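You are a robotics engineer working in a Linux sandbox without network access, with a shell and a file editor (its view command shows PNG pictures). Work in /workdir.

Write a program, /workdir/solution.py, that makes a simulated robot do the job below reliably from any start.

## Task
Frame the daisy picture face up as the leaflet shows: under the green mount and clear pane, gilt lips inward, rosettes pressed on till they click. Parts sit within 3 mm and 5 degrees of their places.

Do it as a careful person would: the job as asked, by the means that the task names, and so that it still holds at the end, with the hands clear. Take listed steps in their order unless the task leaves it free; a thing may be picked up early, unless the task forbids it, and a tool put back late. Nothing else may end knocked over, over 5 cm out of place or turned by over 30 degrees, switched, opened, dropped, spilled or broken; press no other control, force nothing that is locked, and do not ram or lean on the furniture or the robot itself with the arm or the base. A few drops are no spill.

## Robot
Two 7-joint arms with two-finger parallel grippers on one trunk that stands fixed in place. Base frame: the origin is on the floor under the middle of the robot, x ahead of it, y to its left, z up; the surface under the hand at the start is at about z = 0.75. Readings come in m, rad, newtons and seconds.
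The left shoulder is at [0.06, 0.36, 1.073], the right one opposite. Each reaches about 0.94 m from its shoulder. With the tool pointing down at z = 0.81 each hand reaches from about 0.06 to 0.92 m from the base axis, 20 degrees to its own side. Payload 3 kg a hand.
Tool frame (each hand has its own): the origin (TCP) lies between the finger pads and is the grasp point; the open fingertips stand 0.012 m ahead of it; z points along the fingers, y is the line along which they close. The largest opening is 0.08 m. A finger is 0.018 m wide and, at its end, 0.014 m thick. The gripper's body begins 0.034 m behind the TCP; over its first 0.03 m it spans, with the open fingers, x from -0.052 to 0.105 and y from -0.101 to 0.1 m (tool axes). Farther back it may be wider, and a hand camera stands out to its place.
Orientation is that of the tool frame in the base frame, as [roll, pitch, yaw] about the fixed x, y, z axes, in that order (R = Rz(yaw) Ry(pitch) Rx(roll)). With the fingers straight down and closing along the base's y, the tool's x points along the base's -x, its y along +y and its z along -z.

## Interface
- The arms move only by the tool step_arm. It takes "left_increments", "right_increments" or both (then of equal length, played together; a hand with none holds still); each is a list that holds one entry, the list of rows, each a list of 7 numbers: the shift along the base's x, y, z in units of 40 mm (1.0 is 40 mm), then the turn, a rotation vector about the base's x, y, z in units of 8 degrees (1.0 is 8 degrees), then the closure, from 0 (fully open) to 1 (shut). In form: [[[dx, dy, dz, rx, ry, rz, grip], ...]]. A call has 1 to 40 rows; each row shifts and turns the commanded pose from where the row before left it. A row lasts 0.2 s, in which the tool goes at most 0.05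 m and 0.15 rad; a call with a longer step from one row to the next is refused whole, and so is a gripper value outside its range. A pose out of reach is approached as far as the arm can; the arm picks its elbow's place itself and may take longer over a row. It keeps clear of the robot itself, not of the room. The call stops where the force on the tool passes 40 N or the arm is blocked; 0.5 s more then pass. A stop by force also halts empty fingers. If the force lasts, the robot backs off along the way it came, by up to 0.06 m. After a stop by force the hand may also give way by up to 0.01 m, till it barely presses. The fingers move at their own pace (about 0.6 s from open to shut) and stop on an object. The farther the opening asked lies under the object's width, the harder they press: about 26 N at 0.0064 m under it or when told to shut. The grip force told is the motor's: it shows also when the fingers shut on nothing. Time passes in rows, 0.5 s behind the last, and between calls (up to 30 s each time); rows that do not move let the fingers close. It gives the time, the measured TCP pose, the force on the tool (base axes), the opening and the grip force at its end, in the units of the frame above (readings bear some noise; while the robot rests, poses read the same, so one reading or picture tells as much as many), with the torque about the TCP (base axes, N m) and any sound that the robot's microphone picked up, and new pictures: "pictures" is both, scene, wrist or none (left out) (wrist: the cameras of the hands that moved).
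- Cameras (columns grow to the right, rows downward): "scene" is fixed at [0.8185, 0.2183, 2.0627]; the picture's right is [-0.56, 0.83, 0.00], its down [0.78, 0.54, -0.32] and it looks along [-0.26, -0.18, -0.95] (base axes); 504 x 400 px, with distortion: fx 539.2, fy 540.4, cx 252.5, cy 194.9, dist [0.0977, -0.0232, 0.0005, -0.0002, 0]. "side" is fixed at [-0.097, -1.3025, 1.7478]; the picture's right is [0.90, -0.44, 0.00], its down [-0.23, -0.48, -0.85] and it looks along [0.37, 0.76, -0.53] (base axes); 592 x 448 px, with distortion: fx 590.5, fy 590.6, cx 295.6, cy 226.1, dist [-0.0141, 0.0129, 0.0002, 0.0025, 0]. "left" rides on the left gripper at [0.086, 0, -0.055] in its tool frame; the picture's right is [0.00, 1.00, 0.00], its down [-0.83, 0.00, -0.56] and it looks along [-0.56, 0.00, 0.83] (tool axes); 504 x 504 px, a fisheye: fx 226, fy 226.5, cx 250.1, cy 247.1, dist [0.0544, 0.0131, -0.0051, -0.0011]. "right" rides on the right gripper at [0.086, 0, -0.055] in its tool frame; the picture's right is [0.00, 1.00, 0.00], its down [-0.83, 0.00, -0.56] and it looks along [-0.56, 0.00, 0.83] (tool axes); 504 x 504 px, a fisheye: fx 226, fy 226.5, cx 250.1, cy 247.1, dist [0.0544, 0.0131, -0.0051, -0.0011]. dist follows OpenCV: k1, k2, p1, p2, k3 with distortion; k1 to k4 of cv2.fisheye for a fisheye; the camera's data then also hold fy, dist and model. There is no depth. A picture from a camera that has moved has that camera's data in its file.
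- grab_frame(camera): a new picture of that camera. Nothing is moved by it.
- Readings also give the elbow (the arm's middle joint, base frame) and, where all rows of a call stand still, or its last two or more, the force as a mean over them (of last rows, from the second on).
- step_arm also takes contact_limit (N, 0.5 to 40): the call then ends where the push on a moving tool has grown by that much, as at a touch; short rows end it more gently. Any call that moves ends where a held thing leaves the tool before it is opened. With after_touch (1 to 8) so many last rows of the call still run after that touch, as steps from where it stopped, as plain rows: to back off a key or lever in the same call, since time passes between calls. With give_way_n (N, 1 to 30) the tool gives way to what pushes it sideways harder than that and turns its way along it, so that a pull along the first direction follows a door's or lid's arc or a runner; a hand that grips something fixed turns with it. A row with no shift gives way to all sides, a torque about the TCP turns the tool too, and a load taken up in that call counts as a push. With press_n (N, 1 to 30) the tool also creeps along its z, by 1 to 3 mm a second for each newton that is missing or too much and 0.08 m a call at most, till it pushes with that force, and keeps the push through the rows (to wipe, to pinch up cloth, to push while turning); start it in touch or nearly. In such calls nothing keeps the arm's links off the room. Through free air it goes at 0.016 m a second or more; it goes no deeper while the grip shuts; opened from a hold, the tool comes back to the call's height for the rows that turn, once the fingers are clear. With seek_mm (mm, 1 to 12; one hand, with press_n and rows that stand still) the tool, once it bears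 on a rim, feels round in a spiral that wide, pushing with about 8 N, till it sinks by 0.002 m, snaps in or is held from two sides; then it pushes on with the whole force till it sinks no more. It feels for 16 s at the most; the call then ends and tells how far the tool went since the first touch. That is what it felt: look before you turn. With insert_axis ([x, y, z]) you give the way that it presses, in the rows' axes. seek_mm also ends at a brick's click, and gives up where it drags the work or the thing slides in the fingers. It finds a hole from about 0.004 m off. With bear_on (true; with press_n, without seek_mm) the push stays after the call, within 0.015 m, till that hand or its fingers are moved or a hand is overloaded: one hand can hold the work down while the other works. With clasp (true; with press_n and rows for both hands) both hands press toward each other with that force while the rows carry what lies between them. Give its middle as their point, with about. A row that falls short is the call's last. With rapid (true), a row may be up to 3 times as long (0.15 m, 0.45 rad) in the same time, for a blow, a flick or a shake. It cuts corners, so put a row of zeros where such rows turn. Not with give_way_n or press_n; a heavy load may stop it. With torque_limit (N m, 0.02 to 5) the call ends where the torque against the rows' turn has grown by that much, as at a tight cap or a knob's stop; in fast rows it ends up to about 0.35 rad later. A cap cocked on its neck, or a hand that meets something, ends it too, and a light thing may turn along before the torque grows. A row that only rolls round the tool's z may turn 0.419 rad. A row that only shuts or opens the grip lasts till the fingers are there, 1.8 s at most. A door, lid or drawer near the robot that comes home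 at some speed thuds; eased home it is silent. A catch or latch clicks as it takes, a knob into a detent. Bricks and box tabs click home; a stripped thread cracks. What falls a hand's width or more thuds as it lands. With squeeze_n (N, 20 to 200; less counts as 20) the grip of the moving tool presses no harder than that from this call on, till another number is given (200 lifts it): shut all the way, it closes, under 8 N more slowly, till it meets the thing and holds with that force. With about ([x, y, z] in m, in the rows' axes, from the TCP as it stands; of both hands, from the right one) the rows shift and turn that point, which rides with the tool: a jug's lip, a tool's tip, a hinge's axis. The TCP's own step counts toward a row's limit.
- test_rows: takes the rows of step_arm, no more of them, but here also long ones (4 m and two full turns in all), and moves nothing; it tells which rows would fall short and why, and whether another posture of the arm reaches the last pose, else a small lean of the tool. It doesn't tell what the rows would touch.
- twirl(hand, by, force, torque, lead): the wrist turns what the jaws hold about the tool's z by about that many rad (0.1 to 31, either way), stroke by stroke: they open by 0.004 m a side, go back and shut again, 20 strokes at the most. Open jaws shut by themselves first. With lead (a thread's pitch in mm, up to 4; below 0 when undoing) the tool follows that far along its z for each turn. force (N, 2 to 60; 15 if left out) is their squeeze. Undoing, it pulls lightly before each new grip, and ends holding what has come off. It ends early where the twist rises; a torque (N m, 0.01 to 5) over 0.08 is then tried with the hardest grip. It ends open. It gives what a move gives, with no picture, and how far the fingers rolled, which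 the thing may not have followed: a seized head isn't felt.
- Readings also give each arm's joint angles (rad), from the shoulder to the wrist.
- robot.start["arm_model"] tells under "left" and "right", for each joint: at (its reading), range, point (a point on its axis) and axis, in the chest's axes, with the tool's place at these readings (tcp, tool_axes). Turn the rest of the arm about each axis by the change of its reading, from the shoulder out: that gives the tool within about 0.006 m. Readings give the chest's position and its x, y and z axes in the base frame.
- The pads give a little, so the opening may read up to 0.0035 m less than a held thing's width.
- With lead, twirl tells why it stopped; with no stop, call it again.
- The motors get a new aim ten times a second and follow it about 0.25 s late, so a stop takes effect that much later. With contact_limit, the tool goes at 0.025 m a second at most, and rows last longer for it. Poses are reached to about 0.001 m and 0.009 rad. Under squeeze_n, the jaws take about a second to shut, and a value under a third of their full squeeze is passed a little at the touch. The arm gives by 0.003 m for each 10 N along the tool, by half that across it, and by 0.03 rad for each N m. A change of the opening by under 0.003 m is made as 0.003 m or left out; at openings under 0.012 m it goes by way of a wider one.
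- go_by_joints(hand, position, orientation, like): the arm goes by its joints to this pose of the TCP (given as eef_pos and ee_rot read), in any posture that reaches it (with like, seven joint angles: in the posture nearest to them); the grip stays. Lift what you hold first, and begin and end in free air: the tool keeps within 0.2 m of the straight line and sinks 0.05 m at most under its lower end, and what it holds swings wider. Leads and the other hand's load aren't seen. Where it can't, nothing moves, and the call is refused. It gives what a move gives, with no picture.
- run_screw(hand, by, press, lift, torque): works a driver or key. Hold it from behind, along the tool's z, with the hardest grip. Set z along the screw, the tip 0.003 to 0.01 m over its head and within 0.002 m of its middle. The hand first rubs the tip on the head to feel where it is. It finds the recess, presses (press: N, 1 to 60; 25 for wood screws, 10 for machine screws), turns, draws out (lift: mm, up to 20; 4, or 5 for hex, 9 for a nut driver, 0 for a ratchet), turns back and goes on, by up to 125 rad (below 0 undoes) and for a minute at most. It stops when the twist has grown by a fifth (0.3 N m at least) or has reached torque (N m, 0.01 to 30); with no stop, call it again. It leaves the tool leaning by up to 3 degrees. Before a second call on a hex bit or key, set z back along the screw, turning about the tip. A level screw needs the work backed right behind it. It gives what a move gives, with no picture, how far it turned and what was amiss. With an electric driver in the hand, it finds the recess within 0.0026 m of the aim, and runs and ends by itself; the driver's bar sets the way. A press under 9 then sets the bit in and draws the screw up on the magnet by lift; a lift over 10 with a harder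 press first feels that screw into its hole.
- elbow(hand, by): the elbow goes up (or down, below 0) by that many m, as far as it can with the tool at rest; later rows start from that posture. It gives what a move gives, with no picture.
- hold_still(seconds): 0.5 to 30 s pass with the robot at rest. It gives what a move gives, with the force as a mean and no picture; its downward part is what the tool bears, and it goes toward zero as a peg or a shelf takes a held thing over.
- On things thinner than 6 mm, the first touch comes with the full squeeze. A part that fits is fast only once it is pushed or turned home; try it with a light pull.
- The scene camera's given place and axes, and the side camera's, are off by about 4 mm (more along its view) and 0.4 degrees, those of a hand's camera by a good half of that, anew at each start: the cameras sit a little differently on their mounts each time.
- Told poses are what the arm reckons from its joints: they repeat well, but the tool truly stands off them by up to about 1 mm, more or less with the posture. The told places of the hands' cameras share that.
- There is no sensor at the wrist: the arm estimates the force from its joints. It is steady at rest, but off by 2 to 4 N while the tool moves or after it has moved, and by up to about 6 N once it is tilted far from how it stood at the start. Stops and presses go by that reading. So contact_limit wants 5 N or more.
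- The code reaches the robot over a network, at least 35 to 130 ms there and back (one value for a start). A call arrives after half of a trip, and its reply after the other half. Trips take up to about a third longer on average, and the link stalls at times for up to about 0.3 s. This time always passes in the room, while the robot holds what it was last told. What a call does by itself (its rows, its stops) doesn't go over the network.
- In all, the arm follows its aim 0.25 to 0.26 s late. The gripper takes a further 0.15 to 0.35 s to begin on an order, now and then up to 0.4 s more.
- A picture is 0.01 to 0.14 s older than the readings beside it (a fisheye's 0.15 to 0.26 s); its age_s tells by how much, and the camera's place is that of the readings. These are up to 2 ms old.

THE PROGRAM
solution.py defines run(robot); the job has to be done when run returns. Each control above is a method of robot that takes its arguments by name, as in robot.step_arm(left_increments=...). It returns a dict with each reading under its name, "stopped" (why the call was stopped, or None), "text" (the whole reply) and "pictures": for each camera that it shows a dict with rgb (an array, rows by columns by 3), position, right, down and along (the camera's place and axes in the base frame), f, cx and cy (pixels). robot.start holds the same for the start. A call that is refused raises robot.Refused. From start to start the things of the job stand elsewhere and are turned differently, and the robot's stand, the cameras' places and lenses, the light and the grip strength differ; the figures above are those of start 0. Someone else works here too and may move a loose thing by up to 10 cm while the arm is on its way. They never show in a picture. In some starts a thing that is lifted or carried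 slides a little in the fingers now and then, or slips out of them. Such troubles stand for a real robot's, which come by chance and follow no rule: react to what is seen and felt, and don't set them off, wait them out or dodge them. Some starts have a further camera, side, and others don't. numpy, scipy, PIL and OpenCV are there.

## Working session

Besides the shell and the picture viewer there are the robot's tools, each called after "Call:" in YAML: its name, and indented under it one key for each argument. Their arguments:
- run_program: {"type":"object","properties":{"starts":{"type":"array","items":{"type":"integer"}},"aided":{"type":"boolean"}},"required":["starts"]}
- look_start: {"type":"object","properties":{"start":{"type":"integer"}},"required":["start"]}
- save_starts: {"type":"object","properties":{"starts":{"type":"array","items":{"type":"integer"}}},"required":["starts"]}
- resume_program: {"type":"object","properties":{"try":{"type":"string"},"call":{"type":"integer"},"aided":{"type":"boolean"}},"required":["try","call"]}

Start 0 reads:
clock: 0.0
left_eef_pos: [0.5955, 0.2189, 1.059]
left_ee_rot: [3.14, -0.002, -3.141]
left_contact_force: [0.0, 0.0, 0.0]
left_wrist_torque: [0.0, 0.0, 0.0]
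left_opening: 0.0802
left_grasp_force: 0.0
left_joint angles: [0.157, 0.031, 0.103, 2.063, -0.005, 1.049, 0.26]
left_elbow: [0.1492, 0.337, 1.3859]
right_eef_pos: [0.4987, -0.2263, 1.0378]
right_ee_rot: [3.141, -0.002, -3.142]
right_contact_force: [0.0, 0.0, 0.0]
right_wrist_torque: [0.0, 0.0, 0.0]
right_opening: 0.0802
right_grasp_force: 0.0
right_joint angles: [0.169, -0.227, 0.124, 2.412, 0.035, 0.956, 0.269]
right_elbow: [0.0669, -0.349, 1.3989]
chest position: [0.0001, 0.0, 1.0729]
chest axes: [[1.0, 0.0004, 0.0], [-0.0004, 1.0, 0.0], [0.0, 0.0, 1.0]]
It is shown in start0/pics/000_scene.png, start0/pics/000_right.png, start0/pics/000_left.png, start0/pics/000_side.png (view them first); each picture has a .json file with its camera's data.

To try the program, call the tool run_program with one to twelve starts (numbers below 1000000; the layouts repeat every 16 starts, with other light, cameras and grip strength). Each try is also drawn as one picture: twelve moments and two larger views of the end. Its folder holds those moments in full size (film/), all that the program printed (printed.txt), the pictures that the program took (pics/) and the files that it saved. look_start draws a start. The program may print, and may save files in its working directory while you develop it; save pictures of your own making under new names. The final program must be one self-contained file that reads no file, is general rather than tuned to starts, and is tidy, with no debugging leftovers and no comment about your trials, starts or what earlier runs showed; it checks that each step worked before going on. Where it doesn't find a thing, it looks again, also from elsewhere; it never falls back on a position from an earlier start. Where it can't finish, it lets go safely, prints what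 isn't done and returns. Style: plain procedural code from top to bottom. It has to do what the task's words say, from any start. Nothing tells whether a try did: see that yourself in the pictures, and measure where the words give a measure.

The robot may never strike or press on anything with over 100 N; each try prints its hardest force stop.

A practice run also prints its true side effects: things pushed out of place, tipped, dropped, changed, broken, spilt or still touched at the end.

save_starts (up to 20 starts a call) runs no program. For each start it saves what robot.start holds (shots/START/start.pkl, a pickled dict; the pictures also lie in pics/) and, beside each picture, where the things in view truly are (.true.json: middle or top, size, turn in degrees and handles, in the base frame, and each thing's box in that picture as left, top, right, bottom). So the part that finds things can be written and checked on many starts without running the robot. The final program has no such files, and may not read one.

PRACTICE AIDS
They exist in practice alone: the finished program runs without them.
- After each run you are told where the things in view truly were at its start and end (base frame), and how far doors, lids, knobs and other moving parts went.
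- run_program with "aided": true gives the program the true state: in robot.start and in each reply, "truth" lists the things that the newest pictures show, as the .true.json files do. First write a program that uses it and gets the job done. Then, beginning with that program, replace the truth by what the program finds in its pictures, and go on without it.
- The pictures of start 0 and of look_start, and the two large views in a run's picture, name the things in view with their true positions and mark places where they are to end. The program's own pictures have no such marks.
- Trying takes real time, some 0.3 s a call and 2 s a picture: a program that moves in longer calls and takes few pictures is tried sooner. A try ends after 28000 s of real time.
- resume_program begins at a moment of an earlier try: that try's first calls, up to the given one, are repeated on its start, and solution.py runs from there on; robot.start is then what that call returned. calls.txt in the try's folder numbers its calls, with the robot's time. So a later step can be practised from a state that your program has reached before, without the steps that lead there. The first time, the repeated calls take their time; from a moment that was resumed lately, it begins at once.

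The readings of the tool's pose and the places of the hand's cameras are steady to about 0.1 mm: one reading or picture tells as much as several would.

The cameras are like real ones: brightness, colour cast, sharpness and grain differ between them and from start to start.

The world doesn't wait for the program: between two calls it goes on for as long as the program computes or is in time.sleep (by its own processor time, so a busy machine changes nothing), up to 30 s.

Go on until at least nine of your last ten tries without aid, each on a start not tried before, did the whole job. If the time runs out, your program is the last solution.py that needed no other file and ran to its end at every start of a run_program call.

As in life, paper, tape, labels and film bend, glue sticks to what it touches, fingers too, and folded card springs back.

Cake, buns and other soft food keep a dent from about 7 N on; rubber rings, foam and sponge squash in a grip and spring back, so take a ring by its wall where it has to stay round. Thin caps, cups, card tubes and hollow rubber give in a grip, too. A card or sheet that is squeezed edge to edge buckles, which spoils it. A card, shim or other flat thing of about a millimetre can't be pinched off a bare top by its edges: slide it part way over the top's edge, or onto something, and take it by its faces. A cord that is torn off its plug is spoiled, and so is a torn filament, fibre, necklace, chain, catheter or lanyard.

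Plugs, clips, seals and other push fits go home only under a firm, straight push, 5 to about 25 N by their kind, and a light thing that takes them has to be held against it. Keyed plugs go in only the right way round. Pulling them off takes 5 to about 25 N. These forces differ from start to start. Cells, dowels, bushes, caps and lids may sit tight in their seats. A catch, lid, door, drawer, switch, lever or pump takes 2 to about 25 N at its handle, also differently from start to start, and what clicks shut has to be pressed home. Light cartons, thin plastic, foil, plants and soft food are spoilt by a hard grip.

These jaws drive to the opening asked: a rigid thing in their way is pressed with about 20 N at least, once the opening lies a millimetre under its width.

```bash
cd /workdir; ls -laR . | head -50; for f in start0/pics/*.json; do echo $f; cat $f; echo; done
```

```text
.:
total 16
drwxr-xr-x  4 agent agent 4096 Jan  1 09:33 .
drwxr-xr-x 22 root  root  4096 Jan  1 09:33 ..
drwxr-xr-x  2 agent agent 4096 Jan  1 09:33 pics
drwxr-xr-x  3 agent agent 4096 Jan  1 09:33 start0

./pics:
total 8
drwxr-xr-x 2 agent agent 4096 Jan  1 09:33 .
drwxr-xr-x 4 agent agent 4096 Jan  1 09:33 ..

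./start0:
total 12
drwxr-xr-x 3 agent agent 4096 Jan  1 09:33 .
drwxr-xr-x 4 agent agent 4096 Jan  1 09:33 ..
drwxr-xr-x 2 agent agent 4096 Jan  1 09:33 pics

./start0/pics:
total 1360
drwxr-xr-x 2 agent agent   4096 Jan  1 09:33 .
drwxr-xr-x 3 agent agent   4096 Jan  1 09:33 ..
-rw-r--r-- 1 agent agent    272 Jan  1  1970 000_left.json
-rw-r--r-- 1 agent agent 291062 Jan  1  1970 000_left.png
-rw-r--r-- 1 agent agent    269 Jan  1  1970 000_right.json
-rw-r--r-- 1 agent agent 349788 Jan  1  1970 000_right.png
-rw-r--r-- 1 agent agent    276 Jan  1  1970 000_scene.json
-rw-r--r-- 1 agent agent 337677 Jan  1  1970 000_scene.png
-rw-r--r-- 1 agent agent    272 Jan  1  1970 000_side.json
-rw-r--r-- 1 agent agent 377745 Jan  1  1970 000_side.png
start0/pics/000_left.json
{"position": [0.5102, 0.2183, 1.1136], "right": [0.0005, 1.0, 0.0014], "down": [0.8271, -0.0012, 0.5621], "along": [0.5621, 0.0009, -0.8271], "f": 226.0, "cx": 250.1, "cy": 247.1, "fy": 226.5, "dist": [0.0544, 0.0131, -0.0051, -0.0011], "model": "fisheye", "age_s": 0.181}
start0/pics/000_right.json
{"position": [0.4136, -0.2269, 1.093], "right": [0.0001, 1.0, 0.0002], "down": [0.8271, -0.0001, 0.5621], "along": [0.5621, 0.0, -0.8271], "f": 226.0, "cx": 250.1, "cy": 247.1, "fy": 226.5, "dist": [0.0544, 0.0131, -0.0051, -0.0011], "model": "fisheye", "age_s": 0.234}
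start0/pics/000_scene.json
{"position": [0.8185, 0.2183, 2.0627], "right": [-0.5641, 0.8257, 0.0], "down": [0.7836, 0.5353, -0.3152], "along": [-0.2603, -0.1778, -0.949], "f": 539.2, "cx": 252.5, "cy": 194.9, "fy": 540.4, "dist": [0.0977, -0.0232, 0.0005, -0.0002, 0], "model": "radial", "age_s": 0.051}
start0/pics/000_side.json
{"position": [-0.097, -1.3025, 1.7478], "right": [0.9, -0.4358, 0.0], "down": [-0.2325, -0.48, -0.8459], "along": [0.3687, 0.7613, -0.5334], "f": 590.5, "cx": 295.6, "cy": 226.1, "fy": 590.6, "dist": [-0.0141, 0.0129, 0.0002, 0.0025, 0], "model": "radial", "age_s": 0.019}
```

View /workdir/start0/pics/000_scene.png

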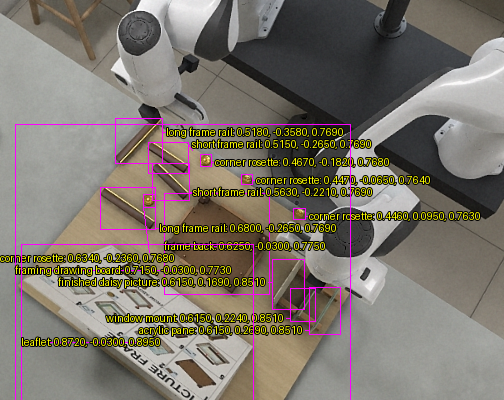

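View /workdir/start0/pics/000_right.png

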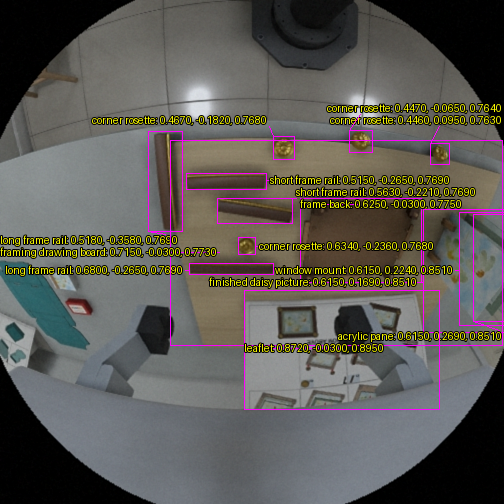

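View /workdir/start0/pics/000_left.png

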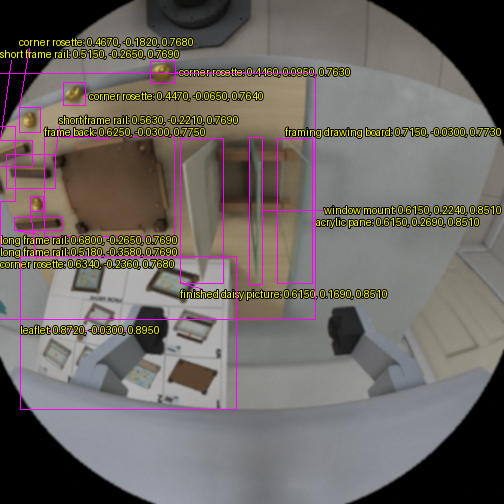

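View /workdir/start0/pics/000_side.png

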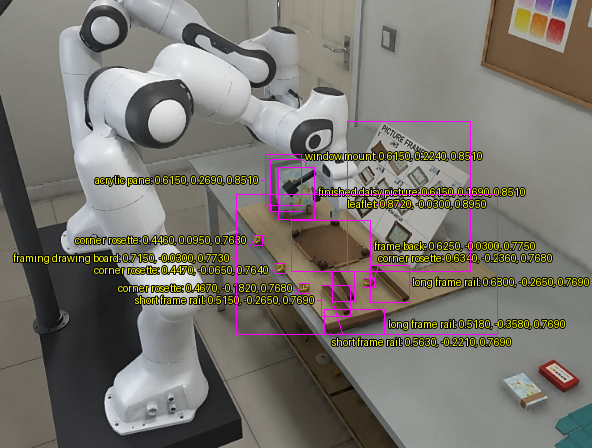

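Call:
save_starts:
  starts: [0,1,2,3,4,5,6,7,8,9,10,11,12,13,14,15]

```text
shots/0: start.pkl, pics/000_scene.true.json, pics/000_right.true.json, pics/000_left.true.json, pics/000_side.true.json
shots/1: start.pkl, pics/000_scene.true.json, pics/000_right.true.json, pics/000_left.true.json, pics/000_side.true.json
shots/2: start.pkl, pics/000_scene.true.json, pics/000_right.true.json, pics/000_left.true.json, pics/000_side.true.json
shots/3: start.pkl, pics/000_scene.true.json, pics/000_right.true.json, pics/000_left.true.json, pics/000_side.true.json
shots/4: start.pkl, pics/000_scene.true.json, pics/000_right.true.json, pics/000_left.true.json, pics/000_side.true.json
shots/5: start.pkl, pics/000_scene.true.json, pics/000_right.true.json, pics/000_left.true.json, pics/000_side.true.json
shots/6: start.pkl, pics/000_scene.true.json, pics/000_right.true.json, pics/000_left.true.json, pics/000_side.true.json
shots/7: start.pkl, pics/000_scene.true.json, pics/000_right.true.json, pics/000_left.true.json, pics/000_side.true.json
shots/8: start.pkl, pics/000_scene.true.json, pics/000_right.true.json, pics/000_left.true.json, pics/000_side.true.json
shots/9: start.pkl, pics/000_scene.true.json, pics/000_right.true.json, pics/000_left.true.json, pics/000_side.true.json
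shots/10: start.pkl, pics/000_scene.true.json, pics/000_right.true.json, pics/000_left.true.json, pics/000_side.true.json
shots/11: start.pkl, pics/000_scene.true.json, pics/000_right.true.json, pics/000_left.true.json, pics/000_side.true.json
shots/12: start.pkl, pics/000_scene.true.json, pics/000_right.true.json, pics/000_left.true.json, pics/000_side.true.json
shots/13: start.pkl, pics/000_scene.true.json, pics/000_right.true.json, pics/000_left.true.json, pics/000_side.true.json
shots/14: start.pkl, pics/000_scene.true.json, pics/000_right.true.json, pics/000_left.true.json, pics/000_side.true.json
shots/15: start.pkl, pics/000_scene.true.json, pics/000_right.true.json, pics/000_left.true.json, pics/000_side.true.json
```

```bash
cd /workdir; ls -R shots | head -40; nproc; free -g; python3 -c "import cv2, scipy, numpy; print(cv2.__version__, scipy.__version__, numpy.__version__)"; pip list 2>/dev/null
```

```text
shots:
0
1
10
11
12
13
14
15
2
3
4
5
6
7
8
9

shots/0:
pics
start.pkl

shots/0/pics:
000_left.json
000_left.png
000_left.true.json
000_right.json
000_right.png
000_right.true.json
000_scene.json
000_scene.png
000_scene.true.json
000_side.json
000_side.png
000_side.true.json

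shots/1:
pics
start.pkl

2
               total        used        free      shared  buff/cache   available
Mem:               3           0           3           0           0           3
Swap:              0           0           0
4.12.0 1.16.1 2.3.5
```

```bash
cd /workdir; cat shots/0/pics/000_scene.true.json; echo; python3 -c "
import pickle
d=pickle.load(open('shots/0/start.pkl','rb'))
for k,v in d.items():
    if k=='pictures':
        for c,p in v.items(): print(c,{a:(b.shape if hasattr(b,'shape') else b) for a,b in p.items()})
    else: print(k,repr(v))
"
```

```text
{"time_s": 0.0, "things": [{"name": "frame back", "centre": [0.625, -0.03, 0.775], "size": [0.2, 0.16, 0.026], "yaw": -90.0, "tilt": 0, "foot_top_z": [0.762, 0.788], "box": [164, 193, 269, 294]}, {"name": "finished daisy picture", "centre": [0.615, 0.169, 0.851], "size": [0.168, 0.128, 0.002], "yaw": 90.0, "tilt": 91, "foot_top_z": [0.767, 0.935], "box": [272, 259, 304, 309]}, {"name": "window mount", "centre": [0.615, 0.224, 0.851], "size": [0.168, 0.128, 0.002], "yaw": -90.0, "tilt": 87, "foot_top_z": [0.767, 0.935], "box": [290, 288, 315, 321]}, {"name": "acrylic pane", "centre": [0.615, 0.269, 0.851], "size": [0.168, 0.128, 0.002], "yaw": 90.0, "tilt": 91, "foot_top_z": [0.767, 0.935], "box": [309, 287, 340, 334]}, {"name": "long frame rail", "centre": [0.68, -0.265, 0.769], "size": [0.155, 0.022, 0.014], "yaw": -90.0, "tilt": 0, "foot_top_z": [0.762, 0.776], "box": [100, 187, 155, 229]}, {"name": "long frame rail", "centre": [0.518, -0.358, 0.769], "size": [0.155, 0.022, 0.014], "yaw": 176.0, "tilt": 0, "foot_top_z": [0.762, 0.776], "box": [115, 118, 162, 163]}, {"name": "short frame rail", "centre": [0.563, -0.221, 0.769], "size": [0.115, 0.022, 0.014], "yaw": -100.0, "tilt": 0, "foot_top_z":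 [0.762, 0.776], "box": [152, 163, 189, 200]}, {"name": "short frame rail", "centre": [0.515, -0.265, 0.769], "size": [0.115, 0.022, 0.014], "yaw": -90.0, "tilt": 0, "foot_top_z": [0.762, 0.776], "box": [148, 142, 188, 173]}, {"name": "corner rosette", "centre": [0.446, 0.095, 0.763], "size": [0.03, 0.03, 0.012], "yaw": -108.0, "tilt": 38, "foot_top_z": [0.746, 0.78], "box": [293, 208, 305, 219]}, {"name": "corner rosette", "centre": [0.447, -0.065, 0.764], "size": [0.03, 0.03, 0.012], "yaw": 141.0, "tilt": 40, "foot_top_z": [0.746, 0.782], "box": [241, 174, 252, 184]}, {"name": "corner rosette", "centre": [0.634, -0.236, 0.768], "size": [0.03, 0.03, 0.012], "yaw": 4.0, "tilt": 0, "foot_top_z": [0.762, 0.774], "box": [143, 194, 155, 207]}, {"name": "corner rosette", "centre": [0.467, -0.182, 0.768], "size": [0.03, 0.03, 0.012], "yaw": 103.0, "tilt": 0, "foot_top_z": [0.762, 0.774], "box": [200, 154, 211, 166]}, {"name": "framing drawing board", "centre": [0.715, -0.03, 0.773], "size": [0.66, 0.52, 0.046], "yaw": -90.0, "tilt": 0, "foot_top_z": [0.75, 0.795], "box": [15, 124, 350, 406]}, {"name": "leaflet", "centre": [0.872, -0.03, 0.895], "size": [0.42, 0.193, 0.265], "yaw": -90.0, "tilt": 0, "foot_top_z": [0.762, 1.028], "box": [21, 244, 253, 406]}]}
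stopped None
text 'clock: 0.0\nleft_eef_pos: [0.5955, 0.2189, 1.059]\nleft_ee_rot: [3.14, -0.002, -3.141]\nleft_contact_force: [0.0, 0.0, 0.0]\nleft_wrist_torque: [0.0, 0.0, 0.0]\nleft_opening: 0.0802\nleft_grasp_force: 0.0\nleft_joint angles: [0.157, 0.031, 0.103, 2.063, -0.005, 1.049, 0.26]\nleft_elbow: [0.1492, 0.337, 1.3859]\nright_eef_pos: [0.4987, -0.2263, 1.0378]\nright_ee_rot: [3.141, -0.002, -3.142]\nright_contact_force: [0.0, 0.0, 0.0]\nright_wrist_torque: [0.0, 0.0, 0.0]\nright_opening: 0.0802\nright_grasp_force: 0.0\nright_joint angles: [0.169, -0.227, 0.124, 2.412, 0.035, 0.956, 0.269]\nright_elbow: [0.0669, -0.349, 1.3989]\nchest position: [0.0001, 0.0, 1.0729]\nchest axes: [[1.0, 0.0004, 0.0], [-0.0004, 1.0, 0.0], [0.0, 0.0, 1.0]]'
clock 0.0
left_eef_pos [0.5955, 0.2189, 1.059]
left_ee_rot [3.14, -0.002, -3.141]
left_contact_force [0.0, 0.0, 0.0]
left_wrist_torque [0.0, 0.0, 0.0]
left_opening 0.0802
left_grasp_force 0.0
left_joint angles [0.157, 0.031, 0.103, 2.063, -0.005, 1.049, 0.26]
left_elbow [0.1492, 0.337, 1.3859]
right_eef_pos [0.4987, -0.2263, 1.0378]
right_ee_rot [3.141, -0.002, -3.142]
right_contact_force [0.0, 0.0, 0.0]
right_wrist_torque [0.0, 0.0, 0.0]
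right_opening 0.0802
right_grasp_force 0.0
right_joint angles [0.169, -0.227, 0.124, 2.412, 0.035, 0.956, 0.269]
right_elbow [0.0669, -0.349, 1.3989]
chest position [0.0001, 0.0, 1.0729]
chest axes [[1.0, 0.0004, 0.0], [-0.0004, 1.0, 0.0], [0.0, 0.0, 1.0]]
scene {'position': (3,), 'right': (3,), 'down': (3,), 'along': (3,), 'f': 539.2, 'cx': 252.5, 'cy': 194.9, 'fy': 540.4, 'dist': (5,), 'model': 'radial', 'age_s': 0.051, 'rgb': (400, 504, 3)}
right {'position': (3,), 'right': (3,), 'down': (3,), 'along': (3,), 'f': 226.0, 'cx': 250.1, 'cy': 247.1, 'fy': 226.5, 'dist': (4,), 'model': 'fisheye', 'age_s': 0.234, 'rgb': (504, 504, 3)}
left {'position': (3,), 'right': (3,), 'down': (3,), 'along': (3,), 'f': 226.0, 'cx': 250.1, 'cy': 247.1, 'fy': 226.5, 'dist': (4,), 'model': 'fisheye', 'age_s': 0.181, 'rgb': (504, 504, 3)}
side {'position': (3,), 'right': (3,), 'down': (3,), 'along': (3,), 'f': 590.5, 'cx': 295.6, 'cy': 226.1, 'fy': 590.6, 'dist': (5,), 'model': 'radial', 'age_s': 0.019, 'rgb': (448, 592, 3)}
arm_model {'left': {'at': [0.15708, 0.03176, 0.10228, 2.06211, -0.00454, 1.04964, 0.2604], 'range': [[-2.86234, 2.86234], [-1.72788, 1.72788], [-2.86234, 2.86234], [0.10472, 3.03687], [-2.86234, 2.86234], [-0.57596, 3.12414], [-3.64774, 2.07694]], 'point': [[0.06, 0.36, 0.0], [0.06, 0.36, 0.0], [0.0699, 0.3584, 0.3158], [0.1496, 0.3373, 0.3132], [0.5109, 0.2411, 0.1929], [0.5109, 0.2411, 0.1929], [0.5957, 0.2184, 0.0858]], 'axis': [[0.0, 0.0, -1.0], [0.1564, 0.9877, 0.0], [-0.0314, 0.005, -0.9995], [0.2563, 0.9666, -0.0032], [-0.837, 0.2236, 0.4994], [0.2585, 0.966, 0.0007], [0.0016, -0.0011, 1.0]], 'slides': [False, False, False, False, False, False, False], 'tcp': [0.5956, 0.2186, -0.0142], 'tool_axes': [[-1.0, 0.001, 0.0016], [0.001, 1.0, 0.0011], [-0.0016, 0.0011, -1.0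]]}, 'right': {'at': [0.16877, -0.22777, 0.12322, 2.41239, 0.03456, 0.95696, 0.2693], 'range': [[-2.86234, 2.86234], [-1.72788, 1.72788], [-2.86234, 2.86234], [0.10472, 3.03687], [-2.86234, 2.86234], [-0.57596, 3.12414], [-3.64774, 2.07694]], 'point': [[0.06, -0.36, 0.0], [0.06, -0.36, 0.0], [-0.0103, -0.372, 0.3078], [0.0666, -0.3486, 0.3263], [0.414, -0.2498, 0.172], [0.414, -0.2498, 0.172], [0.4987, -0.2264, 0.0649]], 'axis': [[0.0, 0.0, 1.0], [-0.168, 0.9858, 0.0], [-0.2225, -0.0379, 0.9742], [-0.2848, 0.9582, -0.0277], [0.7872, 0.2172, -0.5771], [-0.2657, 0.9641, 0.0004], [-0.0015, 0.0001, -1.0]], 'slides': [False, False, False, False, False, False, False], 'tcp': [0.4985, -0.2264, -0.0351], 'tool_axes': [[-1.0, 0.0004, 0.0015], [0.0004, 1.0, 0.0001], [-0.0015, 0.0001, -1.0]]}}
```

```bash
cd /workdir; python3 -c "
import cv2, numpy as np
ims=[cv2.imread(f'shots/{i}/pics/000_scene.png') for i in range(16)]
print([i.shape for i in ims])
for k in range(2):
  m=np.vstack([np.hstack([cv2.resize(ims[k*8+r*4+c],(504,400)) for c in range(4)]) for r in range(2)])
  cv2.imwrite(f'pics/m{k}.png',m)
"
```

```text
[(400, 504, 3), (400, 504, 3), (400, 504, 3), (400, 504, 3), (400, 504, 3), (400, 504, 3), (400, 504, 3), (400, 504, 3), (400, 504, 3), (400, 504, 3), (400, 504, 3), (400, 504, 3), (400, 504, 3), (400, 504, 3), (400, 504, 3), (400, 504, 3)]
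```

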